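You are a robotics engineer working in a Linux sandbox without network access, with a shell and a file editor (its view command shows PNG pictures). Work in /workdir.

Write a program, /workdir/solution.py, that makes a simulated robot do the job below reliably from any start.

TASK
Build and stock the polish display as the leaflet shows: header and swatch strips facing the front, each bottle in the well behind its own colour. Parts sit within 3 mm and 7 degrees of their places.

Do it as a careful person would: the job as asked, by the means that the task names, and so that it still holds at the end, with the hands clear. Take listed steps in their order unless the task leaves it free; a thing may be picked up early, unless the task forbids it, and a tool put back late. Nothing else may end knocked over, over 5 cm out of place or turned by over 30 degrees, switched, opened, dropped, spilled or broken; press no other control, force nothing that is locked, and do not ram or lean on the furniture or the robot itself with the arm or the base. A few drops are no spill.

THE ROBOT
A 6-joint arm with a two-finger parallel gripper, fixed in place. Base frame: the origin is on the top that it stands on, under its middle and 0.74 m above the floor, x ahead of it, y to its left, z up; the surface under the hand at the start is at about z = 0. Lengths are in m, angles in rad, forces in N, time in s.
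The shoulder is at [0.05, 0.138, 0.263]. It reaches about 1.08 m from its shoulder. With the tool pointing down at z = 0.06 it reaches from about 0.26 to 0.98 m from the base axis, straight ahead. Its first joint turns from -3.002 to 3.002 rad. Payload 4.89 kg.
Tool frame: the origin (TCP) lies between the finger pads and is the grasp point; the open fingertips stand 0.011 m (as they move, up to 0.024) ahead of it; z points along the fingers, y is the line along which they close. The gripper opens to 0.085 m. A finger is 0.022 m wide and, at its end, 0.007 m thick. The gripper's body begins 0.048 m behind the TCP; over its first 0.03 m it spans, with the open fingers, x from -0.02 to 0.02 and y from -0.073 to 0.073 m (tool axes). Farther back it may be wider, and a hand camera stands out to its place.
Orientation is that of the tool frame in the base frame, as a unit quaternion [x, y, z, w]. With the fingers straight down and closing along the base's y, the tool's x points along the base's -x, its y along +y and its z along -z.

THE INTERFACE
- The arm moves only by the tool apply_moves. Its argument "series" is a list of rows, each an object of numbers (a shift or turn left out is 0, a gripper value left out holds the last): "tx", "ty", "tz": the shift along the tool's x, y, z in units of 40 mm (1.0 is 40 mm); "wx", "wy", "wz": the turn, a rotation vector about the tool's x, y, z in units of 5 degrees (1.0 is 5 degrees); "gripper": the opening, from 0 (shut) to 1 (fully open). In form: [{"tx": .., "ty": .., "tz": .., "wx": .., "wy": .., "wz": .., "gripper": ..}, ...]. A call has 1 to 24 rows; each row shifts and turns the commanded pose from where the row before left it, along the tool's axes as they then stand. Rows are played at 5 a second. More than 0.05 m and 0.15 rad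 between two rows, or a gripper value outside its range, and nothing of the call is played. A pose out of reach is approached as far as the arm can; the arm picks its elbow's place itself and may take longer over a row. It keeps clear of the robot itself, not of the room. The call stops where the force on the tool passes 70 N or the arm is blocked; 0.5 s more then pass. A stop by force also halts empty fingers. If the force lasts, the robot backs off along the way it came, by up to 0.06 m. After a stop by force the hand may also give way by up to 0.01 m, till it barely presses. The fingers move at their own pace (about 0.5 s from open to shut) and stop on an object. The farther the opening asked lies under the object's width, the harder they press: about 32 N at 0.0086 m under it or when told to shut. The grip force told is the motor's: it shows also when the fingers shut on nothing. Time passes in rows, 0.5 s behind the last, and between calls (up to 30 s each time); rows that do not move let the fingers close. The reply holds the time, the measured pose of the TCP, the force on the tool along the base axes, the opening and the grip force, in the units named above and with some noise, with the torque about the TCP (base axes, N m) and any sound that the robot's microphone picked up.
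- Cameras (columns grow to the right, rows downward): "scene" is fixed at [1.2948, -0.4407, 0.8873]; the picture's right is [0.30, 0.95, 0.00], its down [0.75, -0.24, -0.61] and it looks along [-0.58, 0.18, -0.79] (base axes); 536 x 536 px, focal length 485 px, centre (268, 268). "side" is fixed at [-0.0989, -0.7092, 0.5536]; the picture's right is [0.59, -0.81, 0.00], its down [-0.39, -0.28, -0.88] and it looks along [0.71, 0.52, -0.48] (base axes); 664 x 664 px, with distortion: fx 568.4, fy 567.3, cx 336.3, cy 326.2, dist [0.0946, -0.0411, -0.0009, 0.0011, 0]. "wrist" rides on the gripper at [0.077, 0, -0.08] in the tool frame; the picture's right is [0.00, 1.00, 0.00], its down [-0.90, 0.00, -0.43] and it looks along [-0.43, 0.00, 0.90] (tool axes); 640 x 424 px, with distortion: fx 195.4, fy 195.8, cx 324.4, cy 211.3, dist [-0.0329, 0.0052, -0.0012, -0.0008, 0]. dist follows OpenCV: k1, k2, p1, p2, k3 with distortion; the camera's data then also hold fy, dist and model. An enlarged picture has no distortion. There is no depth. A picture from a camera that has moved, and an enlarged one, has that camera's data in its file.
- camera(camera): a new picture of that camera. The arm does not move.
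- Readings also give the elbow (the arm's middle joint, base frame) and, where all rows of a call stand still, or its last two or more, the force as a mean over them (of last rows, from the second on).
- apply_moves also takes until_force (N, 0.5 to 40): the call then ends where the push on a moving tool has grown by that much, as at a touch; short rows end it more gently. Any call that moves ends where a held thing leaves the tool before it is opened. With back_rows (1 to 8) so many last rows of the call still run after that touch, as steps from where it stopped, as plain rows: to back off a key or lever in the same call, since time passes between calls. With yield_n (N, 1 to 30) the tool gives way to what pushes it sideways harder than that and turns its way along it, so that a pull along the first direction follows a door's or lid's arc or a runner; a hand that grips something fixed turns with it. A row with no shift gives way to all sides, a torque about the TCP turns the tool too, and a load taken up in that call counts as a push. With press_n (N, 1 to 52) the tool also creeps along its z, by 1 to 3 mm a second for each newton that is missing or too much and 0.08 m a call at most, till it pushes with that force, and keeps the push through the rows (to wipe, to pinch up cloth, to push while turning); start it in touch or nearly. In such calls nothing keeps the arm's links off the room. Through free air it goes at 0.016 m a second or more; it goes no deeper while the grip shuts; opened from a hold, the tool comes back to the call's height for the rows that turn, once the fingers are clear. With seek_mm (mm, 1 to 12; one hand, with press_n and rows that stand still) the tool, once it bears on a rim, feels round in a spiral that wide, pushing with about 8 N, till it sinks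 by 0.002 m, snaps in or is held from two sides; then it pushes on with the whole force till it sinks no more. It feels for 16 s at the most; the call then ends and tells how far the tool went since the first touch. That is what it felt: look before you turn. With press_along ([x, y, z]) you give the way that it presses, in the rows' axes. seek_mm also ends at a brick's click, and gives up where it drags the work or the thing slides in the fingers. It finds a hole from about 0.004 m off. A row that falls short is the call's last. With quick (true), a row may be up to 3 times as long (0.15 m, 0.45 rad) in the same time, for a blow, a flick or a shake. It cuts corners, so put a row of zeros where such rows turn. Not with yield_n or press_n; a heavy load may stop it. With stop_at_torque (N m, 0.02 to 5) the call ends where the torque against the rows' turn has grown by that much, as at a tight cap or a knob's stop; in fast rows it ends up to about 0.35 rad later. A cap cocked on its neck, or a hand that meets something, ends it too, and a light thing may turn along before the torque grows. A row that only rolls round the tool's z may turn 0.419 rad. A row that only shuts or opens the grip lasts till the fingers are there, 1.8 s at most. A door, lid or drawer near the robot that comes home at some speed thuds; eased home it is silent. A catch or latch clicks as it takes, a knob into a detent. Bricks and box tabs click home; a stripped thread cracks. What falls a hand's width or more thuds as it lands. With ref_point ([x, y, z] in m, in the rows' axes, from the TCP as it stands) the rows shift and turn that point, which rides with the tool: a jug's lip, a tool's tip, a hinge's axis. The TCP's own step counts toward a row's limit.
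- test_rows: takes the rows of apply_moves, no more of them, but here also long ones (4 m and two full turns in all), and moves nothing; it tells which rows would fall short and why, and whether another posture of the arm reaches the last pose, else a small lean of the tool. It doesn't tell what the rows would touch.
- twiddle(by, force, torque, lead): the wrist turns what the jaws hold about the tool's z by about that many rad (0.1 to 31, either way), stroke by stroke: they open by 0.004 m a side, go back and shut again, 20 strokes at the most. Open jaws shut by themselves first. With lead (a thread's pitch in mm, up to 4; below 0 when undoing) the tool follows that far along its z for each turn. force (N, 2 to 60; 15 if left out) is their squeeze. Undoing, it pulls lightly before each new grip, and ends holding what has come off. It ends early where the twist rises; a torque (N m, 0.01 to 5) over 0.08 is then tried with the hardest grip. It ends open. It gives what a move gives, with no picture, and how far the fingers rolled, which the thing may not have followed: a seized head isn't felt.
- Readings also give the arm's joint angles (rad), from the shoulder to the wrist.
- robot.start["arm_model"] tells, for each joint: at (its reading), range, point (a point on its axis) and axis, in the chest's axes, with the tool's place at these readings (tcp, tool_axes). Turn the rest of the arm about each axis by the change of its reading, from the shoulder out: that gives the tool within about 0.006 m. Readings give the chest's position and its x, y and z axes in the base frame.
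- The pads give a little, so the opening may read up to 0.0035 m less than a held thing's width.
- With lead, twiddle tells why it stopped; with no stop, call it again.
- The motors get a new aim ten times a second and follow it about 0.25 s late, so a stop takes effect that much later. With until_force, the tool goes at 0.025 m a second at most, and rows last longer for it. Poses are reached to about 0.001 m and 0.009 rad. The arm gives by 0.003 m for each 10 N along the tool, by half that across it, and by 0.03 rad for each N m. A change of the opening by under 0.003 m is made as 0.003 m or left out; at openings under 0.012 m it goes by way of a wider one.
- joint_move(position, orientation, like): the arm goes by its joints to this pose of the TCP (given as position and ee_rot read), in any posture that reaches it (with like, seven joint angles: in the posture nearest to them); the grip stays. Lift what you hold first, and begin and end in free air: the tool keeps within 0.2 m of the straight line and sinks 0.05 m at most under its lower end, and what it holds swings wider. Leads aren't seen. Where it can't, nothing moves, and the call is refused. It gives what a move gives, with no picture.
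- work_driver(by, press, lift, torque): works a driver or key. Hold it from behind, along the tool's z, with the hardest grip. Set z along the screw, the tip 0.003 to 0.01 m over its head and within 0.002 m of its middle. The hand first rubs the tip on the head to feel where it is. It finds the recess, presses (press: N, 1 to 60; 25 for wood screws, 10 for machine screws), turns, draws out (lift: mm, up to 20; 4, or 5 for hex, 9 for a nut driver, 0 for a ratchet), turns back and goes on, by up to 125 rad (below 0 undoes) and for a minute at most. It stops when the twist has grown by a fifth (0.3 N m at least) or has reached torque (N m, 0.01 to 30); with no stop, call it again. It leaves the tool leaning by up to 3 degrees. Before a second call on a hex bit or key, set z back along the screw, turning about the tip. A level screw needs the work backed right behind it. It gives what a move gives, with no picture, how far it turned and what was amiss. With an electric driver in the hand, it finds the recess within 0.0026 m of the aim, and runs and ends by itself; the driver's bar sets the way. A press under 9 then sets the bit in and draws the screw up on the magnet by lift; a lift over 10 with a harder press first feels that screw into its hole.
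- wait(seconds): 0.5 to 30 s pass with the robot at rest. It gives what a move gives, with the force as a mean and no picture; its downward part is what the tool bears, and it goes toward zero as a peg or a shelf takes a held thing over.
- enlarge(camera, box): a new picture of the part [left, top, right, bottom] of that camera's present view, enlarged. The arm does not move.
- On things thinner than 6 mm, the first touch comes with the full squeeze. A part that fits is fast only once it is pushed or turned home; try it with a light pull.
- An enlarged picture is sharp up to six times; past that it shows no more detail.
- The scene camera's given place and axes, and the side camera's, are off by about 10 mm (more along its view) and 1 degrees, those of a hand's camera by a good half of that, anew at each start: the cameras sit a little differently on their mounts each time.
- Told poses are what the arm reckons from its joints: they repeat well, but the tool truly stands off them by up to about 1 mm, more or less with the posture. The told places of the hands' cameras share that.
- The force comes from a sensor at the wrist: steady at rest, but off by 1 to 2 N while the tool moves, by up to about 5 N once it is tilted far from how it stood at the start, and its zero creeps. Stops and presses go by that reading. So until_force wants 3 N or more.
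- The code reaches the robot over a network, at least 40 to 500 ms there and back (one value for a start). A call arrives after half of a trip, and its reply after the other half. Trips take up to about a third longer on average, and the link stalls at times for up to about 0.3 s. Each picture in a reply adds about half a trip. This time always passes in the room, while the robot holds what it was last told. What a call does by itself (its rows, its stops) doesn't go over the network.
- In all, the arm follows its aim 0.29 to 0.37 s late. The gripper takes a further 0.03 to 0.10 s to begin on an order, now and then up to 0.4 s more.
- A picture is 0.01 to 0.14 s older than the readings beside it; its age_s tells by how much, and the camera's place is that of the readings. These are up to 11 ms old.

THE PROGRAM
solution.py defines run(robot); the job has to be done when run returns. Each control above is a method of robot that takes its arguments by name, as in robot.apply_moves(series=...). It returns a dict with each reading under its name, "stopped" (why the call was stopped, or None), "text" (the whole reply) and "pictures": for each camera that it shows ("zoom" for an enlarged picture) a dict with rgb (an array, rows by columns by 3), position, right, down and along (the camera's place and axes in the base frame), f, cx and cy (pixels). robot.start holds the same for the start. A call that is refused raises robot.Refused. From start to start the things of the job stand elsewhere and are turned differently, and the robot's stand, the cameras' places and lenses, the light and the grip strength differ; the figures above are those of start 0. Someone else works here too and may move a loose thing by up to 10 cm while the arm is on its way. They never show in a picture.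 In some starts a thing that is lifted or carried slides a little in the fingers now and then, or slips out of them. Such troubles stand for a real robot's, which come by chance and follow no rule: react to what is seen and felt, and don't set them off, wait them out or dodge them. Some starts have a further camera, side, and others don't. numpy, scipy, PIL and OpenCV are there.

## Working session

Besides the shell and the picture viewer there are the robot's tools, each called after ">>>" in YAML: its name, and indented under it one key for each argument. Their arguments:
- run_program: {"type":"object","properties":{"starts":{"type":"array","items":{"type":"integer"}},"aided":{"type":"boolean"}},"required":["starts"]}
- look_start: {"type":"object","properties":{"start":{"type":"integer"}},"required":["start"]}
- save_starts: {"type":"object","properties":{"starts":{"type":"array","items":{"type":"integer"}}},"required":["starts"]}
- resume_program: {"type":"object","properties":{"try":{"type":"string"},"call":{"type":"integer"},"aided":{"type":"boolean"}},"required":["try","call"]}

Start 0 reads:
time_s: 0.0
position: [0.5812, 0.1707, 0.318]
ee_rot: [-0.001, 1.0, 0.0, 0.0]
ft_force: [0.0, 0.0, 0.0]
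ft_torque: [0.0, 0.0, 0.0]
finger_gap: 0.0852
grasp_force: 0.0
joint angles: [0.07, 0.141, 0.0, 1.751, 1.892, 1.571, 0.068]
elbow: [0.1191, 0.011, 0.6842]
chest position: [0.0001, 0.0002, 0.2631]
chest axes: [[1.0, 0.0, 0.0], [0.0, 1.0, 0.0], [0.0, 0.0, 1.0]]
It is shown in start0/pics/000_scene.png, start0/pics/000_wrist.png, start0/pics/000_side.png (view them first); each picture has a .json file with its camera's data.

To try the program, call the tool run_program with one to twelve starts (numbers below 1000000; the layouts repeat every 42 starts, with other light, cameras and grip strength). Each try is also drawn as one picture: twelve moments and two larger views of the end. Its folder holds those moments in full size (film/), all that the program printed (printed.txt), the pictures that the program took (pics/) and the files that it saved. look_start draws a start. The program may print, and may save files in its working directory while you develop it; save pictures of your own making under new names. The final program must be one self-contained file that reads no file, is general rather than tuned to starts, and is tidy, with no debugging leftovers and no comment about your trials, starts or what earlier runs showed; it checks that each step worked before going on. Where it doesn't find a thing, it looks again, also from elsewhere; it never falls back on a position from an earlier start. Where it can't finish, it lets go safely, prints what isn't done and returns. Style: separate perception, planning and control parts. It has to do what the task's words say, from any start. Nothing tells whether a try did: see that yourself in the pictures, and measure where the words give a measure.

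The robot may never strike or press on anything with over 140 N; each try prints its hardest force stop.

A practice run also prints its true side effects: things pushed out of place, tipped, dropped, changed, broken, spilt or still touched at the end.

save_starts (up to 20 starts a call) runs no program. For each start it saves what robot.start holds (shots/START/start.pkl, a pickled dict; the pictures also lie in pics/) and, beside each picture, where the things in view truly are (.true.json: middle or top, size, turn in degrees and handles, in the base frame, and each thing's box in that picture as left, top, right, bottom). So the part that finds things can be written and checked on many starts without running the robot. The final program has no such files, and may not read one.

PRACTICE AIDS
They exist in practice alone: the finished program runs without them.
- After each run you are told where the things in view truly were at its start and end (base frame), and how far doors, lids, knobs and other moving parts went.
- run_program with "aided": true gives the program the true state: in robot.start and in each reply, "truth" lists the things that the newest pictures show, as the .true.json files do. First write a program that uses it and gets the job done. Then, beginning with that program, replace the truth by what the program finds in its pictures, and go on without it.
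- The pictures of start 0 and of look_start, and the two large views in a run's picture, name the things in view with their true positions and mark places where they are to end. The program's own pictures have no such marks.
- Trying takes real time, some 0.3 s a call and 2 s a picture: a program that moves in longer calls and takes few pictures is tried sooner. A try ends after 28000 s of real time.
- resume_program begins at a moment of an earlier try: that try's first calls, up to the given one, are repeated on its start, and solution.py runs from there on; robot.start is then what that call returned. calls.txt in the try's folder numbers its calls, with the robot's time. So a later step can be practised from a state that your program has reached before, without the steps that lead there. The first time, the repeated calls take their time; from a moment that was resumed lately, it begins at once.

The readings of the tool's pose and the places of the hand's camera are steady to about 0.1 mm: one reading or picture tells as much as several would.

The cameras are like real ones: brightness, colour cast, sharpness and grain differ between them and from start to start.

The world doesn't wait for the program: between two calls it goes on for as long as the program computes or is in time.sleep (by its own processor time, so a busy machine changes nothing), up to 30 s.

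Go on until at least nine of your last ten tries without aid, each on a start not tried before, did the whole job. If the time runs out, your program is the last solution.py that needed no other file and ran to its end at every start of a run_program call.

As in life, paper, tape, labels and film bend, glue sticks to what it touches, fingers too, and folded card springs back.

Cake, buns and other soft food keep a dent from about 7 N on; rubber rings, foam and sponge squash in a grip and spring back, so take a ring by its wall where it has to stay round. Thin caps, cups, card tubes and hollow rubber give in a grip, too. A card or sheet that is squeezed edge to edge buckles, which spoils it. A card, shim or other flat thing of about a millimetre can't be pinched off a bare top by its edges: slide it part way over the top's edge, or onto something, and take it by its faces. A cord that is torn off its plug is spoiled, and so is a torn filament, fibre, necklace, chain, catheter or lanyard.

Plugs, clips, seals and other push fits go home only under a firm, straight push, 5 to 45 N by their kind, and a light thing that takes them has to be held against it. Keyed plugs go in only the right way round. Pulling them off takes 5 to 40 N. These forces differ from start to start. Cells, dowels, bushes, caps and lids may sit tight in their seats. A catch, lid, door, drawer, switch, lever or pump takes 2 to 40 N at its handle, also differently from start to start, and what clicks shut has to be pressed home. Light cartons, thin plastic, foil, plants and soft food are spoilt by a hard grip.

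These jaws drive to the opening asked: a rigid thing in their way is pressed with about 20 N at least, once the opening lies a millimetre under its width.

```bash
cd /workdir; ls -laR . | head -50; cat start0/pics/*.json; nproc; python3 --version; python3 -c "import cv2, scipy, numpy; print(cv2.__version__, scipy.__version__, numpy.__version__)"
```

```text
.:
total 16
drwxr-xr-x  4 agent agent 4096 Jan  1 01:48 .
drwxr-xr-x 22 root  root  4096 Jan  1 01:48 ..
drwxr-xr-x  2 agent agent 4096 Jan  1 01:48 pics
drwxr-xr-x  3 agent agent 4096 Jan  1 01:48 start0

./pics:
total 8
drwxr-xr-x 2 agent agent 4096 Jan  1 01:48 .
drwxr-xr-x 4 agent agent 4096 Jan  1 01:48 ..

./start0:
total 12
drwxr-xr-x 3 agent agent 4096 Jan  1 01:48 .
drwxr-xr-x 4 agent agent 4096 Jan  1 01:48 ..
drwxr-xr-x 2 agent agent 4096 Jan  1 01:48 pics

./start0/pics:
total 1608
drwxr-xr-x 2 agent agent   4096 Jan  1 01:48 .
drwxr-xr-x 3 agent agent   4096 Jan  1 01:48 ..
-rw-r--r-- 1 agent agent    198 Jan  1  1970 000_scene.json
-rw-r--r-- 1 agent agent 479722 Jan  1  1970 000_scene.png
-rw-r--r-- 1 agent agent    279 Jan  1  1970 000_side.json
-rw-r--r-- 1 agent agent 666769 Jan  1  1970 000_side.png
-rw-r--r-- 1 agent agent    273 Jan  1  1970 000_wrist.json
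-rw-r--r-- 1 agent agent 472102 Jan  1  1970 000_wrist.png
{"position": [1.2948, -0.4407, 0.8873], "right": [0.3003, 0.9539, 0.0], "down": [0.7539, -0.2373, -0.6126], "along": [-0.5843, 0.1839, -0.7904], "f": 484.7, "cx": 268.0, "cy": 268.0, "age_s": 0.022}{"position": [-0.0989, -0.7092, 0.5536], "right": [0.5916, -0.8063, 0.0], "down": [-0.3863, -0.2834, -0.8777], "along": [0.7077, 0.5192, -0.4791], "f": 568.4, "cx": 336.3, "cy": 326.2, "fy": 567.3, "dist": [0.0946, -0.0411, -0.0009, 0.0011, 0], "model": "radial", "age_s": 0.027}{"position": [0.5048, 0.171, 0.3977], "right": [0.0001, 1.0, -0.0006], "down": [0.903, 0.0002, 0.4295], "along": [0.4295, -0.0005, -0.903], "f": 195.4, "cx": 324.4, "cy": 211.3, "fy": 195.8, "dist": [-0.0329, 0.0052, -0.0012, -0.0008, 0], "model": "radial", "age_s": 0.015}2
Python 3.13.15
4.12.0 1.16.1 2.3.5
```

View /workdir/start0/pics/000_scene.png

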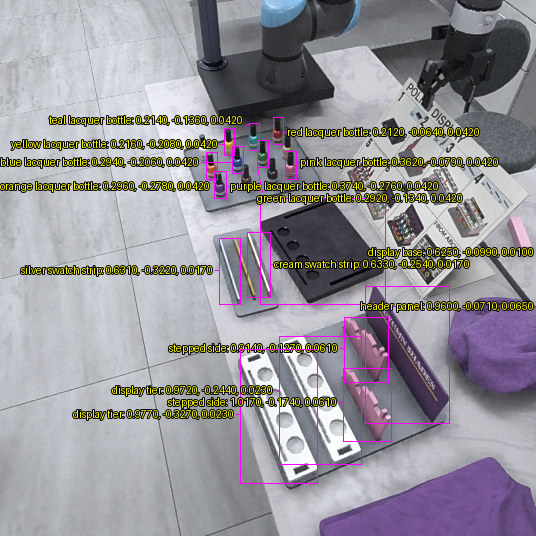

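View /workdir/start0/pics/000_wrist.png

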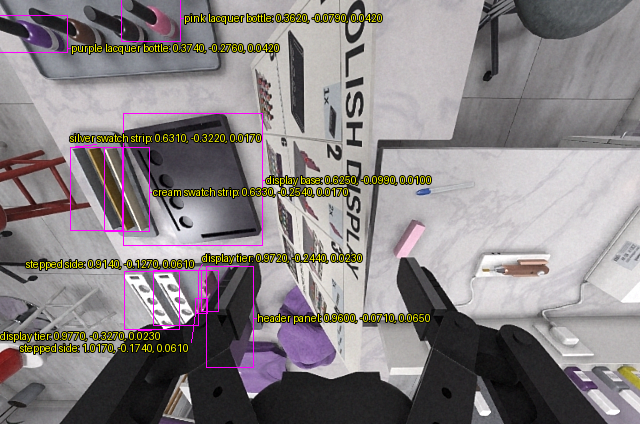

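View /workdir/start0/pics/000_side.png

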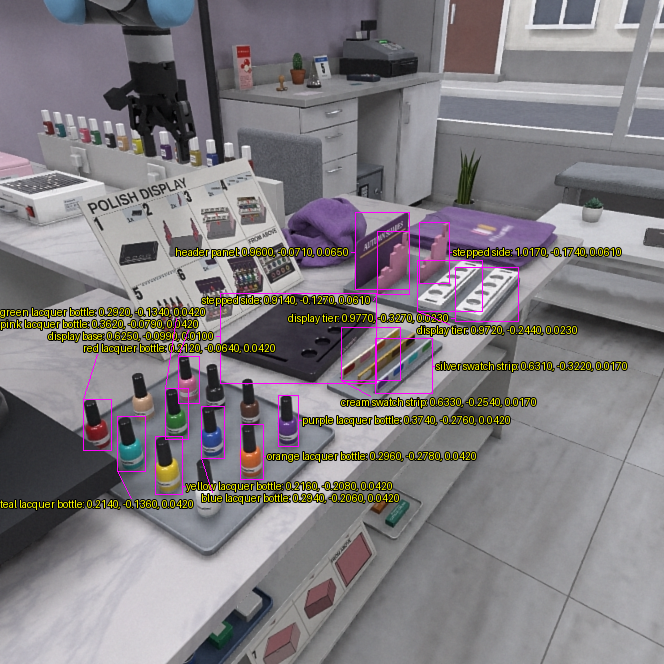

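>>> save_starts:
  starts: [0,1,2,3,4,5,6,7,8,9,10,11,12,13,14,15,16,17,18,19]

```text
shots/0: start.pkl, pics/000_scene.true.json, pics/000_wrist.true.json, pics/000_side.true.json
shots/1: start.pkl, pics/000_scene.true.json, pics/000_wrist.true.json, pics/000_side.true.json
shots/2: start.pkl, pics/000_scene.true.json, pics/000_wrist.true.json, pics/000_side.true.json
start 3: the simulator could not run this start; take another
shots/4: start.pkl, pics/000_scene.true.json, pics/000_wrist.true.json, pics/000_side.true.json
shots/5: start.pkl, pics/000_scene.true.json, pics/000_wrist.true.json, pics/000_side.true.json
shots/6: start.pkl, pics/000_scene.true.json, pics/000_wrist.true.json, pics/000_side.true.json
shots/7: start.pkl, pics/000_scene.true.json, pics/000_wrist.true.json, pics/000_side.true.json
shots/8: start.pkl, pics/000_scene.true.json, pics/000_wrist.true.json, pics/000_side.true.json
shots/9: start.pkl, pics/000_scene.true.json, pics/000_wrist.true.json, pics/000_side.true.json
shots/10: start.pkl, pics/000_scene.true.json, pics/000_wrist.true.json, pics/000_side.true.json
shots/11: start.pkl, pics/000_scene.true.json, pics/000_wrist.true.json, pics/000_side.true.json
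shots/12: start.pkl, pics/000_scene.true.json, pics/000_wrist.true.json, pics/000_side.true.json
shots/13: start.pkl, pics/000_scene.true.json, pics/000_wrist.true.json, pics/000_side.true.json
shots/14: start.pkl, pics/000_scene.true.json, pics/000_wrist.true.json, pics/000_side.true.json
shots/15: start.pkl, pics/000_scene.true.json, pics/000_wrist.true.json, pics/000_side.true.json
shots/16: start.pkl, pics/000_scene.true.json, pics/000_wrist.true.json, pics/000_side.true.json
shots/17: start.pkl, pics/000_scene.true.json, pics/000_wrist.true.json, pics/000_side.true.json
shots/18: start.pkl, pics/000_scene.true.json, pics/000_wrist.true.json, pics/000_side.true.json
shots/19: start.pkl, pics/000_scene.true.json, pics/000_wrist.true.json, pics/000_side.true.json
```

```bash
cd /workdir; ls -R shots | head -40; cat shots/0/pics/*scene*.true.json
```

```text
shots:
0
1
10
11
12
13
14
15
16
17
18
19
2
4
5
6
7
8
9

shots/0:
pics
start.pkl

shots/0/pics:
000_scene.json
000_scene.png
000_scene.true.json
000_side.json
000_side.png
000_side.true.json
000_wrist.json
000_wrist.png
000_wrist.true.json

shots/1:
pics
start.pkl

{"time_s": 0.0, "things": [{"name": "display base", "centre": [0.625, -0.099, 0.01], "size": [0.256, 0.2, 0.02], "yaw": 8.0, "tilt": 0, "foot_top_z": [0.0, 0.02], "box": [260, 198, 385, 304]}, {"name": "stepped side", "centre": [0.914, -0.127, 0.061], "size": [0.13, 0.008, 0.114], "yaw": 4.0, "tilt": 0, "foot_top_z": [0.004, 0.118], "box": [344, 317, 388, 382]}, {"name": "display tier", "centre": [0.977, -0.327, 0.023], "size": [0.246, 0.053, 0.014], "yaw": 4.0, "tilt": 0, "foot_top_z": [0.016, 0.03], "box": [240, 349, 317, 483]}, {"name": "stepped side", "centre": [1.017, -0.174, 0.061], "size": [0.13, 0.008, 0.114], "yaw": 4.0, "tilt": 0, "foot_top_z":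 [0.004, 0.118], "box": [343, 368, 391, 441]}, {"name": "display tier", "centre": [0.972, -0.244, 0.023], "size": [0.246, 0.053, 0.014], "yaw": 4.0, "tilt": 0, "foot_top_z": [0.016, 0.03], "box": [279, 336, 361, 464]}, {"name": "header panel", "centre": [0.96, -0.071, 0.065], "size": [0.25, 0.004, 0.122], "yaw": 4.0, "tilt": 0, "foot_top_z": [0.004, 0.126], "box": [365, 286, 449, 423]}, {"name": "red lacquer bottle", "centre": [0.212, -0.064, 0.042], "size": [0.027, 0.027, 0.076], "yaw": 1.0, "tilt": 0, "foot_top_z": [0.004, 0.08], "box": [273, 117, 283, 144]}, {"name": "pink lacquer bottle", "centre": [0.362, -0.079, 0.042], "size": [0.027, 0.027, 0.076], "yaw": 131.0, "tilt": 0, "foot_top_z": [0.004, 0.08], "box": [285, 151, 296, 179]}, {"name": "orange lacquer bottle", "centre": [0.296, -0.278, 0.042], "size": [0.027, 0.027, 0.076], "yaw": 1.0, "tilt": 0, "foot_top_z": [0.004, 0.08], "box": [206, 152, 217, 179]}, {"name": "yellow lacquer bottle", "centre": [0.216, -0.208, 0.042], "size": [0.027, 0.027, 0.076], "yaw": 1.0, "tilt": 0, "foot_top_z": [0.004, 0.08], "box": [224, 128, 234, 155]}, {"name": "cream swatch strip", "centre": [0.633, -0.254, 0.017], "size": [0.18, 0.004, 0.025], "yaw": -1.0, "tilt": 0, "foot_top_z": [0.004, 0.029], "box": [247, 232, 270, 297]}, {"name": "purple lacquer bottle", "centre": [0.374, -0.276, 0.042], "size": [0.027, 0.027, 0.076], "yaw": 1.0, "tilt": 0, "foot_top_z": [0.004, 0.08], "box": [214, 171, 226, 198]}, {"name": "blue lacquer bottle", "centre": [0.294, -0.206, 0.042], "size": [0.027, 0.027, 0.076], "yaw": 1.0, "tilt": 0, "foot_top_z": [0.004, 0.08], "box": [232, 146, 243, 173]}, {"name": "teal lacquer bottle", "centre": [0.214, -0.136, 0.042], "size": [0.027, 0.027, 0.076], "yaw": 1.0, "tilt": 0, "foot_top_z": [0.004, 0.08], "box":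 [249, 123, 259, 150]}, {"name": "green lacquer bottle", "centre": [0.292, -0.134, 0.042], "size": [0.027, 0.027, 0.076], "yaw": 1.0, "tilt": 0, "foot_top_z": [0.004, 0.08], "box": [257, 140, 268, 167]}, {"name": "silver swatch strip", "centre": [0.631, -0.322, 0.017], "size": [0.18, 0.004, 0.025], "yaw": -1.0, "tilt": 0, "foot_top_z": [0.004, 0.029], "box": [219, 238, 240, 304]}]}
```

>>> save_starts:
  starts: [20,21,22,23,24,25,26,27,28,29,30,31,32,33,34,35,36,37,38,39]

```text
shots/20: start.pkl, pics/000_scene.true.json, pics/000_wrist.true.json, pics/000_side.true.json
shots/21: start.pkl, pics/000_scene.true.json, pics/000_wrist.true.json, pics/000_side.true.json
shots/22: start.pkl, pics/000_scene.true.json, pics/000_wrist.true.json, pics/000_side.true.json
shots/23: start.pkl, pics/000_scene.true.json, pics/000_wrist.true.json, pics/000_side.true.json
shots/24: start.pkl, pics/000_scene.true.json, pics/000_wrist.true.json, pics/000_side.true.json
shots/25: start.pkl, pics/000_scene.true.json, pics/000_wrist.true.json, pics/000_side.true.json
shots/26: start.pkl, pics/000_scene.true.json, pics/000_wrist.true.json, pics/000_side.true.json
shots/27: start.pkl, pics/000_scene.true.json, pics/000_wrist.true.json, pics/000_side.true.json
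shots/28: start.pkl, pics/000_scene.true.json, pics/000_wrist.true.json, pics/000_side.true.json
shots/29: start.pkl, pics/000_scene.true.json, pics/000_wrist.true.json, pics/000_side.true.json
shots/30: start.pkl, pics/000_scene.true.json, pics/000_wrist.true.json, pics/000_side.true.json
shots/31: start.pkl, pics/000_scene.true.json, pics/000_wrist.true.json, pics/000_side.true.json
shots/32: start.pkl, pics/000_scene.true.json, pics/000_wrist.true.json, pics/000_side.true.json
shots/33: start.pkl, pics/000_scene.true.json, pics/000_wrist.true.json, pics/000_side.true.json
shots/34: start.pkl, pics/000_scene.true.json, pics/000_wrist.true.json, pics/000_side.true.json
shots/35: start.pkl, pics/000_scene.true.json, pics/000_wrist.true.json, pics/000_side.true.json
shots/36: start.pkl, pics/000_scene.true.json, pics/000_wrist.true.json, pics/000_side.true.json
shots/37: start.pkl, pics/000_scene.true.json, pics/000_wrist.true.json, pics/000_side.true.json
shots/38: start.pkl, pics/000_scene.true.json, pics/000_wrist.true.json, pics/000_side.true.json
shots/39: start.pkl, pics/000_scene.true.json, pics/000_wrist.true.json, pics/000_side.true.json
```

```bash
cd /workdir; python3 -c "
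import pickle, numpy as np
s=pickle.load(open('shots/0/start.pkl','rb'))
for k,v in s.items():
    if k=='pictures':
        for c,p in v.items(): print(c,{kk:(vv if kk!='rgb' else vv.shape) for kk,vv in p.items()})
    else: print(k,v)
"
python3 -c "
from PIL import Image
ims=[Image.open(f'/workdir/shots/{i}/pics/000_scene.png') for i in [0,1,2,4,5,6]]
W=max(i.width for i in ims);H=max(i.height for i in ims)
print([i.size for i in ims])
o=Image.new('RGB',(W*3,H*2))
for k,i in enumerate(ims): o.paste(i,((k%3)*W,(k//3)*H))
o.save('/tmp/m.png')
"
```

```text
stopped None
text time_s: 0.0
position: [0.5812, 0.1707, 0.318]
ee_rot: [-0.001, 1.0, 0.0, 0.0]
ft_force: [0.0, 0.0, 0.0]
ft_torque: [0.0, 0.0, 0.0]
finger_gap: 0.0852
grasp_force: 0.0
joint angles: [0.07, 0.141, 0.0, 1.751, 1.892, 1.571, 0.068]
elbow: [0.1191, 0.011, 0.6842]
chest position: [0.0001, 0.0002, 0.2631]
chest axes: [[1.0, 0.0, 0.0], [0.0, 1.0, 0.0], [0.0, 0.0, 1.0]]
time_s 0.0
position [0.5812, 0.1707, 0.318]
ee_rot [-0.001, 1.0, 0.0, 0.0]
ft_force [0.0, 0.0, 0.0]
ft_torque [0.0, 0.0, 0.0]
finger_gap 0.0852
grasp_force 0.0
joint angles [0.07, 0.141, 0.0, 1.751, 1.892, 1.571, 0.068]
elbow [0.1191, 0.011, 0.6842]
chest position [0.0001, 0.0002, 0.2631]
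chest axes [[1.0, 0.0, 0.0], [0.0, 1.0, 0.0], [0.0, 0.0, 1.0]]
scene {'position': array([ 1.2948, -0.4407,  0.8873]), 'right': array([0.3003, 0.9539, 0.    ]), 'down': array([ 0.7539, -0.2373, -0.6126]), 'along': array([-0.5843,  0.1839, -0.7904]), 'f': 484.7, 'cx': 268.0, 'cy': 268.0, 'age_s': 0.022, 'rgb': (536, 536, 3)}
wrist {'position': array([0.5048, 0.171 , 0.3977]), 'right': array([ 1.e-04,  1.e+00, -6.e-04]), 'down': array([9.030e-01, 2.000e-04, 4.295e-01]), 'along': array([ 4.295e-01, -5.000e-04, -9.030e-01]), 'f': 195.4, 'cx': 324.4, 'cy': 211.3, 'fy': 195.8, 'dist': array([-0.0329,  0.0052, -0.0012, -0.0008,  0.    ]), 'model': 'radial', 'age_s': 0.015, 'rgb': (424, 640, 3)}
side {'position': array([-0.0989, -0.7092,  0.5536]), 'right': array([ 0.5916, -0.8063,  0.    ]), 'down': array([-0.3863, -0.2834, -0.8777]), 'along': array([ 0.7077,  0.5192, -0.4791]), 'f': 568.4, 'cx': 336.3, 'cy': 326.2, 'fy': 567.3, 'dist': array([ 0.0946, -0.0411, -0.0009,  0.0011,  0.    ]), 'model': 'radial', 'age_s': 0.027, 'rgb': (664, 664, 3)}
arm_model {'at': [0.06981, 0.14137, 0.0, 1.75057, 1.89124, 1.57149, 0.06894], 'range': [[-2.96706, 2.96706], [-1.65806, 1.95477], [0.0, 0.0], [0.03491, 2.86234], [-1.15192, 4.76475], [-2.96706, 2.96706], [-3.05433, 3.05433]], 'point': [[0.06, 0.0, 0.0], [0.0504, 0.1377, 0.0], [0.0504, 0.1377, 0.0], [0.1192, 0.0112, 0.4208], [0.4903, 0.0371, 0.2971], [0.4814, 0.1638, 0.2971], [0.5811, 0.1707, 0.197]], 'axis': [[0.0, 0.0, 1.0], [-0.0698, 0.9976, 0.0], [0.0, 0.0, 0.0], [-0.0698, 0.9976, 0.0], [0.0698, -0.9976, 0.0], [-0.9976, -0.0698, 0.0006], [-0.0005, -0.0008, -1.0]], 'slides': [False, False, False, False, False, False, False], 'tcp': [0.5811, 0.1706, 0.055], 'tool_axes': [[-1.0, -0.0009, 0.0005], [-0.0009, 1.0, -0.0008], [-0.0005, -0.0008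, -1.0]]}
[(536, 536), (536, 536), (536, 536), (536, 536), (536, 536), (536, 536)]
```

View /tmp/m.png

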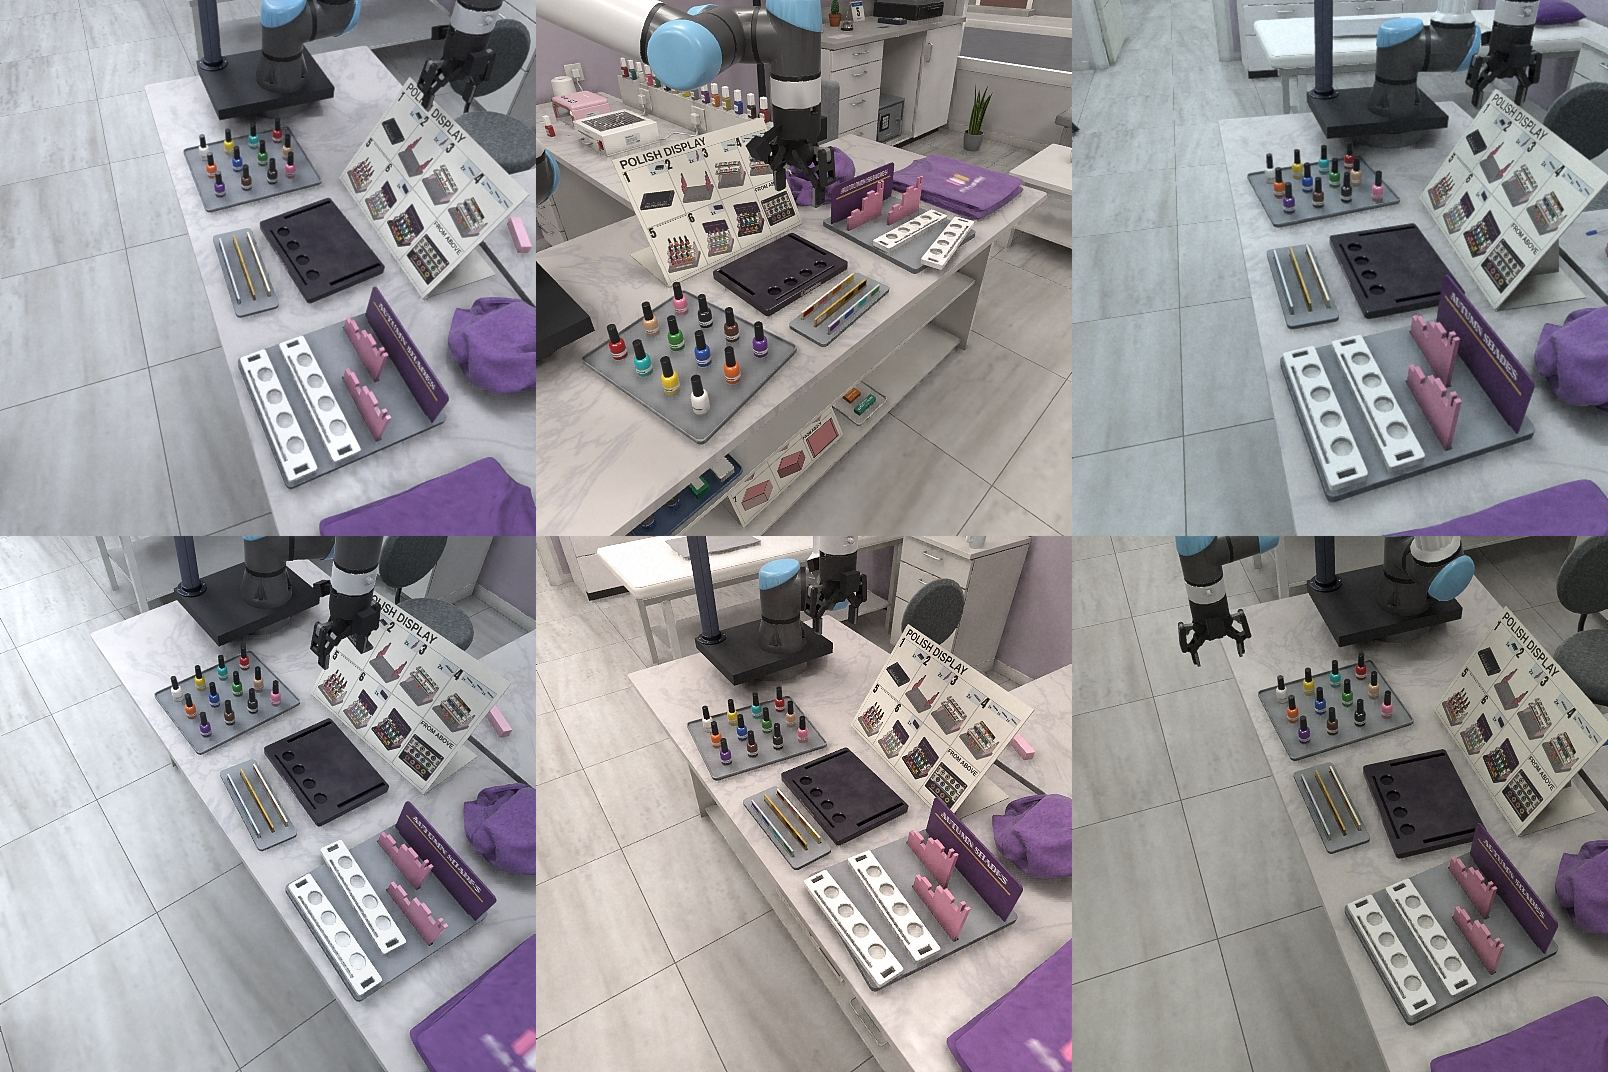

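```bash
cd /workdir; cat > tab.py <<'E'
import json,glob,pickle,numpy as np,os
for i in range(42):
    if not os.path.exists(f'shots/{i}'): continue
    s=pickle.load(open(f'shots/{i}/start.pkl','rb'))
    T={}
    for f in glob.glob(f'shots/{i}/pics/*.true.json'):
        for t in json.load(open(f))['things']:
            T[(t['name'],tuple(t['centre']))]=t
    print(i,s['position'],s['ee_rot'],'scene',s['pictures']['scene']['position'],s['pictures']['scene']['f'],'side',s['pictures'].get('side',{}).get('position'), s['pictures']['wrist']['f'], s['chest position'])
    if i<8:
      for k in sorted(T): print('    ',k,T[k]['size'],T[k]['yaw'],T[k]['tilt'])
E
python3 tab.py
```

```text
0 [0.5812, 0.1707, 0.318] [-0.001, 1.0, 0.0, 0.0] scene [ 1.2948 -0.4407  0.8873] 484.7 side [-0.0989 -0.7092  0.5536] 195.4 [0.0001, 0.0002, 0.2631]
     ('blue lacquer bottle', (0.294, -0.206, 0.042)) [0.027, 0.027, 0.076] 1.0 0
     ('cream swatch strip', (0.633, -0.254, 0.017)) [0.18, 0.004, 0.025] -1.0 0
     ('display base', (0.625, -0.099, 0.01)) [0.256, 0.2, 0.02] 8.0 0
     ('display tier', (0.972, -0.244, 0.023)) [0.246, 0.053, 0.014] 4.0 0
     ('display tier', (0.977, -0.327, 0.023)) [0.246, 0.053, 0.014] 4.0 0
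     ('green lacquer bottle', (0.292, -0.134, 0.042)) [0.027, 0.027, 0.076] 1.0 0
     ('header panel', (0.96, -0.071, 0.065)) [0.25, 0.004, 0.122] 4.0 0
     ('orange lacquer bottle', (0.296, -0.278, 0.042)) [0.027, 0.027, 0.076] 1.0 0
     ('pink lacquer bottle', (0.362, -0.079, 0.042)) [0.027, 0.027, 0.076] 131.0 0
     ('purple lacquer bottle', (0.374, -0.276, 0.042)) [0.027, 0.027, 0.076] 1.0 0
     ('red lacquer bottle', (0.212, -0.064, 0.042)) [0.027, 0.027, 0.076] 1.0 0
     ('silver swatch strip', (0.631, -0.322, 0.017)) [0.18, 0.004, 0.025] -1.0 0
     ('stepped side', (0.914, -0.127, 0.061)) [0.13, 0.008, 0.114] 4.0 0
     ('stepped side', (1.017, -0.174, 0.061)) [0.13, 0.008, 0.114] 4.0 0
     ('teal lacquer bottle', (0.214, -0.136, 0.042)) [0.027, 0.027, 0.076] 1.0 0
     ('yellow lacquer bottle', (0.216, -0.208, 0.042)) [0.027, 0.027, 0.076] 1.0 0
1 [0.4856, -0.4117, 0.2941] [0.0, 1.0, 0.0, 0.0] scene [-0.02   -0.9429  0.6417] 471.1 side [ 1.5328 -1.1927  0.6486] 195.4 [-0.0001, 0.0, 0.2631]
     ('blue lacquer bottle', (0.274, -0.369, 0.042)) [0.027, 0.027, 0.076] 10.0 0
     ('cream swatch strip', (0.573, -0.41, 0.017)) [0.18, 0.004, 0.025] 4.0 0
     ('display base', (0.573, -0.257, 0.01)) [0.256, 0.2, 0.02] -1.0 0
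     ('display tier', (0.924, -0.381, 0.023)) [0.246, 0.053, 0.014] -3.0 0
     ('display tier', (0.941, -0.481, 0.023)) [0.246, 0.053, 0.014] 12.0 0
     ('green lacquer bottle', (0.262, -0.298, 0.042)) [0.027, 0.027, 0.076] 10.0 0
     ('header panel', (0.935, -0.209, 0.065)) [0.25, 0.004, 0.122] -3.0 0
     ('orange lacquer bottle', (0.287, -0.44, 0.042)) [0.027, 0.027, 0.076] 10.0 0
     ('pink lacquer bottle', (0.327, -0.214, 0.042)) [0.027, 0.027, 0.076] 10.0 0
     ('purple lacquer bottle', (0.363, -0.427, 0.042)) [0.027, 0.027, 0.076] 10.0 0
     ('red lacquer bottle', (0.173, -0.24, 0.042)) [0.027, 0.027, 0.076] 10.0 0
     ('silver swatch strip', (0.578, -0.478, 0.017)) [0.18, 0.004, 0.025] 4.0 0
     ('stepped side', (0.882, -0.258, 0.061)) [0.13, 0.008, 0.114] -3.0 0
     ('stepped side', (0.978, -0.317, 0.061)) [0.13, 0.008, 0.114] -3.0 0
     ('teal lacquer bottle', (0.185, -0.311, 0.042)) [0.027, 0.027, 0.076] 10.0 0
     ('yellow lacquer bottle', (0.197, -0.382, 0.042)) [0.027, 0.027, 0.076] 10.0 0
2 [0.5145, 0.0531, 0.2833] [0.001, 1.0, 0.0, 0.001] scene [ 1.4619 -0.5258  0.6752] 541.4 side [ 1.5582 -1.1627  0.6043] 195.4 [0.0, 0.0001, 0.263]
     ('blue lacquer bottle', (0.303, -0.3, 0.042)) [0.027, 0.027, 0.076] 8.0 0
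     ('cream swatch strip', (0.654, -0.353, 0.017)) [0.18, 0.004, 0.025] 1.0 0
     ('display base', (0.652, -0.196, 0.01)) [0.256, 0.2, 0.02] 2.0 0
     ('display tier', (0.968, -0.335, 0.023)) [0.246, 0.053, 0.014] 5.0 0
     ('display tier', (0.975, -0.417, 0.023)) [0.246, 0.053, 0.014] 5.0 0
     ('green lacquer bottle', (0.294, -0.229, 0.042)) [0.027, 0.027, 0.076] 8.0 0
     ('header panel', (0.953, -0.162, 0.065)) [0.25, 0.004, 0.122] 5.0 0
     ('orange lacquer bottle', (0.312, -0.372, 0.042)) [0.027, 0.027, 0.076] 8.0 0
     ('pink lacquer bottle', (0.381, -0.144, 0.042)) [0.027, 0.027, 0.076] -15.0 0
     ('purple lacquer bottle', (0.39, -0.362, 0.042)) [0.027, 0.027, 0.076] 8.0 0
     ('red lacquer bottle', (0.207, -0.168, 0.042)) [0.027, 0.027, 0.076] 8.0 0
     ('silver swatch strip', (0.656, -0.421, 0.017)) [0.18, 0.004, 0.025] 1.0 0
     ('stepped side', (0.908, -0.219, 0.061)) [0.13, 0.008, 0.114] 5.0 0
     ('stepped side', (1.012, -0.264, 0.061)) [0.13, 0.008, 0.114] 5.0 0
     ('teal lacquer bottle', (0.216, -0.239, 0.042)) [0.027, 0.027, 0.076] 8.0 0
     ('yellow lacquer bottle', (0.226, -0.311, 0.042)) [0.027, 0.027, 0.076] 8.0 0
4 [0.5742, -0.1427, 0.2962] [0.0, 1.0, 0.0, 0.0] scene [ 1.1377 -0.6679  0.9275] 464.3 side [ 0.0245 -1.0517  0.3382] 195.4 [0.0001, -0.0001, 0.2633]
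     ('blue lacquer bottle', (0.281, -0.309, 0.042)) [0.027, 0.027, 0.076] 1.0 0
     ('cream swatch strip', (0.617, -0.35, 0.017)) [0.18, 0.004, 0.025] -8.0 0
     ('display base', (0.623, -0.196, 0.01)) [0.256, 0.2, 0.02] -3.0 0
     ('display tier', (0.926, -0.331, 0.023)) [0.246, 0.053, 0.014] -7.0 0
     ('display tier', (0.956, -0.424, 0.023)) [0.246, 0.053, 0.014] -3.0 0
     ('green lacquer bottle', (0.28, -0.237, 0.042)) [0.027, 0.027, 0.076] 1.0 0
     ('header panel', (0.967, -0.168, 0.065)) [0.25, 0.004, 0.122] -3.0 0
     ('orange lacquer bottle', (0.282, -0.381, 0.042)) [0.027, 0.027, 0.076] 1.0 0
     ('pink lacquer bottle', (0.368, -0.169, 0.042)) [0.027, 0.027, 0.076] 59.0 0
     ('purple lacquer bottle', (0.36, -0.38, 0.042)) [0.027, 0.027, 0.076] 1.0 0
     ('red lacquer bottle', (0.201, -0.166, 0.042)) [0.027, 0.027, 0.076] 1.0 0
     ('silver swatch strip', (0.607, -0.417, 0.017)) [0.18, 0.004, 0.025] -8.0 0
     ('stepped side', (0.915, -0.219, 0.061)) [0.13, 0.008, 0.114] -3.0 0
     ('stepped side', (1.012, -0.276, 0.061)) [0.13, 0.008, 0.114] -3.0 0
     ('teal lacquer bottle', (0.202, -0.238, 0.042)) [0.027, 0.027, 0.076] 1.0 0
     ('yellow lacquer bottle', (0.203, -0.31, 0.042)) [0.027, 0.027, 0.076] 1.0 0
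5 [0.4501, -0.0841, 0.3352] [0.0, 1.0, 0.0, 0.0] scene [ 1.2724 -0.6911  0.8032] 472.3 side [ 1.5981 -1.1442  0.5016] 195.4 [-0.0001, 0.0, 0.2631]
     ('blue lacquer bottle', (0.306, -0.276, 0.042)) [0.027, 0.027, 0.076] -8.0 0
     ('cream swatch strip', (0.64, -0.309, 0.017)) [0.18, 0.004, 0.025] 0.0 0
     ('display base', (0.629, -0.175, 0.01)) [0.256, 0.2, 0.02] -2.0 0
     ('display tier', (0.929, -0.376, 0.023)) [0.246, 0.053, 0.014] -1.0 0
     ('display tier', (0.934, -0.284, 0.023)) [0.246, 0.053, 0.014] -7.0 0
     ('green lacquer bottle', (0.315, -0.204, 0.042)) [0.027, 0.027, 0.076] -8.0 0
     ('header panel', (0.956, -0.112, 0.065)) [0.25, 0.004, 0.122] -7.0 0
     ('orange lacquer bottle', (0.296, -0.347, 0.042)) [0.027, 0.027, 0.076] -8.0 0
     ('pink lacquer bottle', (0.402, -0.143, 0.042)) [0.027, 0.027, 0.076] -8.0 0
     ('purple lacquer bottle', (0.374, -0.358, 0.042)) [0.027, 0.027, 0.076] -8.0 0
     ('red lacquer bottle', (0.248, -0.123, 0.042)) [0.027, 0.027, 0.076] -8.0 0
     ('silver swatch strip', (0.64, -0.377, 0.017)) [0.18, 0.004, 0.025] 0.0 0
     ('stepped side', (0.9, -0.158, 0.061)) [0.13, 0.008, 0.114] -7.0 0
     ('stepped side', (0.992, -0.224, 0.061)) [0.13, 0.008, 0.114] -7.0 0
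     ('teal lacquer bottle', (0.238, -0.194, 0.042)) [0.027, 0.027, 0.076] -8.0 0
     ('yellow lacquer bottle', (0.229, -0.265, 0.042)) [0.027, 0.027, 0.076] -8.0 0
6 [0.3033, -0.5396, 0.2452] [0.0, 1.0, 0.0, 0.0] scene [ 1.4738 -0.6615  1.1451] 673.3 side [ 1.5216 -0.6888  0.3585] 195.4 [-0.0001, -0.0, 0.2629]
     ('blue lacquer bottle', (0.297, -0.317, 0.042)) [0.027, 0.027, 0.076] 3.0 0
     ('cream swatch strip', (0.589, -0.359, 0.017)) [0.18, 0.004, 0.025] 1.0 0
     ('display base', (0.65, -0.201, 0.01)) [0.256, 0.2, 0.02] -4.0 0
     ('display tier', (0.96, -0.326, 0.023)) [0.246, 0.053, 0.014] 6.0 0
     ('display tier', (0.97, -0.409, 0.023)) [0.246, 0.053, 0.014] 6.0 0
     ('green lacquer bottle', (0.293, -0.246, 0.042)) [0.027, 0.027, 0.076] 3.0 0
     ('header panel', (0.942, -0.154, 0.065)) [0.25, 0.004, 0.122] 6.0 0
     ('orange lacquer bottle', (0.301, -0.389, 0.042)) [0.027, 0.027, 0.076] 3.0 0
     ('pink lacquer bottle', (0.366, -0.169, 0.042)) [0.027, 0.027, 0.076] 3.0 0
     ('purple lacquer bottle', (0.379, -0.385, 0.042)) [0.027, 0.027, 0.076] 3.0 0
     ('red lacquer bottle', (0.211, -0.178, 0.042)) [0.027, 0.027, 0.076] 3.0 0
     ('silver swatch strip', (0.59, -0.427, 0.017)) [0.18, 0.004, 0.025] 1.0 0
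     ('stepped side', (0.898, -0.213, 0.061)) [0.13, 0.008, 0.114] 6.0 0
     ('stepped side', (1.003, -0.254, 0.061)) [0.13, 0.008, 0.114] 6.0 0
     ('teal lacquer bottle', (0.215, -0.25, 0.042)) [0.027, 0.027, 0.076] 3.0 0
     ('yellow lacquer bottle', (0.219, -0.322, 0.042)) [0.027, 0.027, 0.076] 3.0 0
7 [0.3388, -0.292, 0.293] [0.001, 1.0, 0.0, 0.0] scene [ 1.5038 -0.8779  1.0181] 638.5 side [-0.0774 -0.8248  0.4834] 195.4 [-0.0001, 0.0, 0.2629]
     ('blue lacquer bottle', (0.32, -0.268, 0.042)) [0.027, 0.027, 0.076] -9.0 0
     ('cream swatch strip', (0.69, -0.309, 0.017)) [0.18, 0.004, 0.025] 0.0 0
     ('display base', (0.693, -0.161, 0.01)) [0.256, 0.2, 0.02] 8.0 0
     ('display tier', (0.996, -0.286, 0.023)) [0.246, 0.053, 0.014] 4.0 0
     ('display tier', (1.002, -0.369, 0.023)) [0.246, 0.053, 0.014] 4.0 0
     ('green lacquer bottle', (0.332, -0.197, 0.042)) [0.027, 0.027, 0.076] -9.0 0
     ('header panel', (0.983, -0.114, 0.065)) [0.25, 0.004, 0.122] 4.0 0
     ('orange lacquer bottle', (0.309, -0.34, 0.042)) [0.027, 0.027, 0.076] -9.0 0
     ('pink lacquer bottle', (0.42, -0.139, 0.042)) [0.027, 0.027, 0.076] -9.0 0
     ('purple lacquer bottle', (0.386, -0.352, 0.042)) [0.027, 0.027, 0.076] -9.0 0
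     ('red lacquer bottle', (0.266, -0.114, 0.042)) [0.027, 0.027, 0.076] -9.0 0
     ('silver swatch strip', (0.69, -0.377, 0.017)) [0.18, 0.004, 0.025] 0.0 0
     ('stepped side', (0.937, -0.17, 0.061)) [0.13, 0.008, 0.114] 4.0 0
     ('stepped side', (1.041, -0.216, 0.061)) [0.13, 0.008, 0.114] 4.0 0
     ('teal lacquer bottle', (0.255, -0.185, 0.042)) [0.027, 0.027, 0.076] -9.0 0
     ('yellow lacquer bottle', (0.243, -0.256, 0.042)) [0.027, 0.027, 0.076] -9.0 0
8 [0.3888, -0.5137, 0.2488] [0.001, 1.0, 0.0, 0.0] scene [ 1.0564 -0.6592  0.955 ] 477.0 side [ 1.2794 -0.9466  0.3713] 195.4 [0.0001, 0.0, 0.2632]
9 [0.1936, -0.4889, 0.2569] [0.0, 1.0, 0.0, 0.0] scene [ 1.1169 -0.6408  0.9704] 496.8 side [ 1.5367 -1.1713  0.7082] 195.4 [-0.0001, 0.0001, 0.2631]
10 [0.5303, -0.0512, 0.2631] [0.0, 1.0, 0.001, 0.0] scene [-0.0099 -0.6092  0.8666] 556.0 side [ 1.5503 -0.6573  0.3502] 195.4 [-0.0, 0.0001, 0.263]
11 [0.2275, -0.5937, 0.3265] [0.0, 1.0, -0.001, 0.0] scene [ 1.2429 -0.5078  0.8555] 494.0 side [ 1.3628 -0.837   0.3669] 195.4 [0.0001, 0.0001, 0.2629]
12 [0.3729, -0.3384, 0.263] [-0.001, 1.0, 0.0, 0.0] scene [ 0.125  -0.8031  0.904 ] 503.6 side [ 1.4227 -0.7228  0.4365] 195.4 [0.0002, 0.0001, 0.263]
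13 [0.5691, -0.1704, 0.3479] [0.0, 1.0, 0.0, 0.0] scene [ 1.1636 -0.7656  0.872 ] 450.1 side [-0.2488 -0.465   0.4741] 195.4 [-0.0, 0.0001, 0.2629]
14 [0.4693, -0.3108, 0.2753] [0.0, 1.0, -0.001, 0.001] scene [ 1.4942 -1.0332  0.9651] 621.8 side [-0.1133 -0.7835  0.4659] 195.4 [-0.0, 0.0001, 0.2629]
15 [0.621, -0.1011, 0.2629] [0.0, 1.0, 0.0, 0.0] scene [-0.2583 -0.6482  0.6748] 597.0 side [ 1.1093 -1.1224  0.323 ] 195.4 [0.0, 0.0, 0.2631]
16 [0.2554, -0.4427, 0.327] [0.0, 1.0, 0.0, 0.0] scene [ 1.527  -0.8557  0.9879] 667.6 side [ 1.8133 -0.8473  0.3862] 195.4 [-0.0, 0.0001, 0.263]
17 [0.5119, 0.2634, 0.2686] [0.0, 1.0, 0.0, 0.0] scene [ 0.3585 -0.5163  0.9309] 487.7 side [ 0.2674 -1.1196  0.6745] 195.4 [0.0001, -0.0002, 0.263]
18 [0.4497, -0.4214, 0.2579] [0.0, 1.0, 0.0, 0.0] scene [ 1.786  -1.1753  1.1624] 736.3 side [ 1.6283 -1.1677  0.5087] 195.4 [0.0001, -0.0, 0.263]
19 [0.6335, 0.1306, 0.3262] [-0.001, 1.0, 0.0, 0.0] scene [ 0.4267 -0.7389  1.2376] 712.2 side [ 0.3335 -0.8247  0.4931] 195.4 [0.0, 0.0, 0.263]
20 [0.4666, -0.1463, 0.31] [0.0, 1.0, 0.0, 0.0] scene [ 1.1899 -0.9498  0.6553] 420.1 side [-0.257  -0.5705  0.5107] 195.4 [0.0001, 0.0, 0.263]
21 [0.5485, -0.0218, 0.3152] [0.001, 1.0, 0.0, 0.0] scene [ 1.1841 -0.704   0.8888] 454.5 side [-0.2744 -0.4903  0.4262] 195.4 [0.0001, 0.0001, 0.2631]
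22 [0.5246, -0.2916, 0.3057] [0.0, 1.0, 0.0, 0.0] scene [ 1.2958 -0.8444  1.1723] 640.6 side [ 1.2394 -0.9763  0.5583] 195.4 [-0.0002, -0.0, 0.2629]
23 [0.1753, -0.5057, 0.2643] [0.0, 1.0, -0.001, 0.001] scene [ 1.0582 -0.6318  0.9363] 454.3 side [ 1.44   -0.6528  0.4367] 195.4 [0.0, -0.0, 0.2631]
24 [0.5717, -0.0391, 0.3419] [0.0, 1.0, 0.0, -0.001] scene [-0.224  -0.8199  1.1065] 736.3 side [ 1.4739 -0.6804  0.3578] 195.4 [-0.0, 0.0, 0.2629]
25 [0.3991, -0.4002, 0.2486] [0.0, 1.0, 0.0, 0.0] scene [ 1.4758 -0.8903  0.9879] 673.7 side [-0.5896 -0.689   0.6131] 195.4 [-0.0001, -0.0001, 0.263]
26 [0.5942, -0.0198, 0.3298] [0.0, 1.0, 0.0, 0.0] scene [ 1.0855 -0.7082  0.9374] 455.1 side [-0.0383 -1.0334  0.3694] 195.4 [-0.0001, -0.0, 0.263]
27 [0.1911, -0.5476, 0.3027] [-0.001, 1.0, 0.0, 0.0] scene [ 1.1518 -0.8297  0.8594] 461.5 side [-0.1736 -0.9566  0.4155] 195.4 [0.0001, 0.0, 0.2628]
28 [0.5113, 0.0027, 0.3099] [0.0, 1.0, 0.0, 0.0] scene [ 0.0448 -0.6848  0.8452] 523.6 side [ 1.6951 -0.9726  0.6587] 195.4 [0.0, 0.0002, 0.263]
29 [0.4815, -0.185, 0.2869] [0.0, 1.0, 0.0, 0.0] scene [ 1.3936 -0.7924  0.6389] 460.4 side [-0.2752 -0.4708  0.3699] 195.4 [0.0002, 0.0, 0.263]
30 [0.4667, 0.1091, 0.3173] [0.0, 1.0, 0.0, 0.0] scene [ 1.2459 -0.7256  1.2987] 667.3 side [ 1.7898 -0.8954  0.458 ] 195.4 [-0.0, -0.0001, 0.2631]
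31 [0.1402, -0.5382, 0.329] [0.0, 1.0, 0.0, 0.0] scene [ 1.1782 -0.9812  0.651 ] 404.0 side [-0.2339 -0.8207  0.3646] 195.4 [-0.0001, 0.0001, 0.2629]
32 [0.5845, -0.1744, 0.2774] [0.0, 1.0, 0.0, 0.0] scene [ 1.051  -0.8187  0.899 ] 428.0 side [-0.2454 -0.6782  0.4741] 195.4 [-0.0001, -0.0002, 0.2628]
33 [0.4326, -0.3676, 0.3078] [0.0, 1.0, 0.0, 0.0] scene [ 1.3987 -1.087   1.0422] 589.9 side [-0.2036 -0.7638  0.4606] 195.4 [-0.0002, 0.0001, 0.263]
34 [0.613, 0.0778, 0.346] [0.0, 1.0, 0.0, 0.0] scene [-0.4099 -0.7917  0.9727] 736.3 side [-0.398  -1.1998  0.4719] 195.4 [0.0001, 0.0001, 0.2631]
35 [0.498, -0.2646, 0.2752] [0.0, 1.0, 0.0, 0.0] scene [ 1.189  -0.8585  0.8154] 442.2 side [ 2.0439 -1.0991  0.8248] 195.4 [-0.0001, 0.0, 0.263]
36 [0.5237, -0.1342, 0.2876] [0.0, 1.0, 0.0, 0.0] scene [-0.0489 -0.559   0.9098] 526.5 side [ 1.4835 -0.6649  0.4322] 195.4 [0.0, 0.0, 0.263]
37 [0.0933, -0.4711, 0.337] [0.001, 1.0, -0.001, -0.001] scene [ 1.1336 -0.847   0.8722] 423.5 side [-0.3301 -1.2789  0.5347] 195.4 [0.0001, 0.0001, 0.2629]
38 [0.4111, -0.3715, 0.3381] [0.001, 1.0, -0.001, 0.0] scene [ 1.1625 -0.6318  0.9634] 493.4 side [-0.2204 -0.5753  0.5334] 195.4 [-0.0001, -0.0, 0.2629]
39 [0.13, -0.5307, 0.3206] [0.0, 1.0, 0.0, 0.0] scene [ 1.4099 -0.8584  1.0467] 664.1 side [ 1.4605 -0.5831  0.4357] 195.4 [-0.0002, 0.0002, 0.2629]
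```

```bash
cd /workdir; cat > solution.py <<'E'
def run(robot):
    print([m for m in dir(robot) if not m.startswith('_')])
    print(robot.start.get('truth'))
    for cam,box in [('side',[75,150,315,350]),('side',[80,190,190,300]),('side',[170,160,280,270]),('side',[130,240,240,350]),('side',[205,215,315,325]),('side',[340,200,460,320]),('side',[325,300,445,420]),('side',[225,280,365,400]),('scene',[235,325,375,490]),('scene',[335,285,455,445]),('scene',[255,190,390,310]),('scene',[400,200,490,300])]:
        r=robot.enlarge(camera=cam,box=box)
        p=r['pictures']['zoom']
        print(r['text'],{k:v for k,v in p.items() if k!='rgb'},p['rgb'].shape)
E
```

```text
(no output)
```

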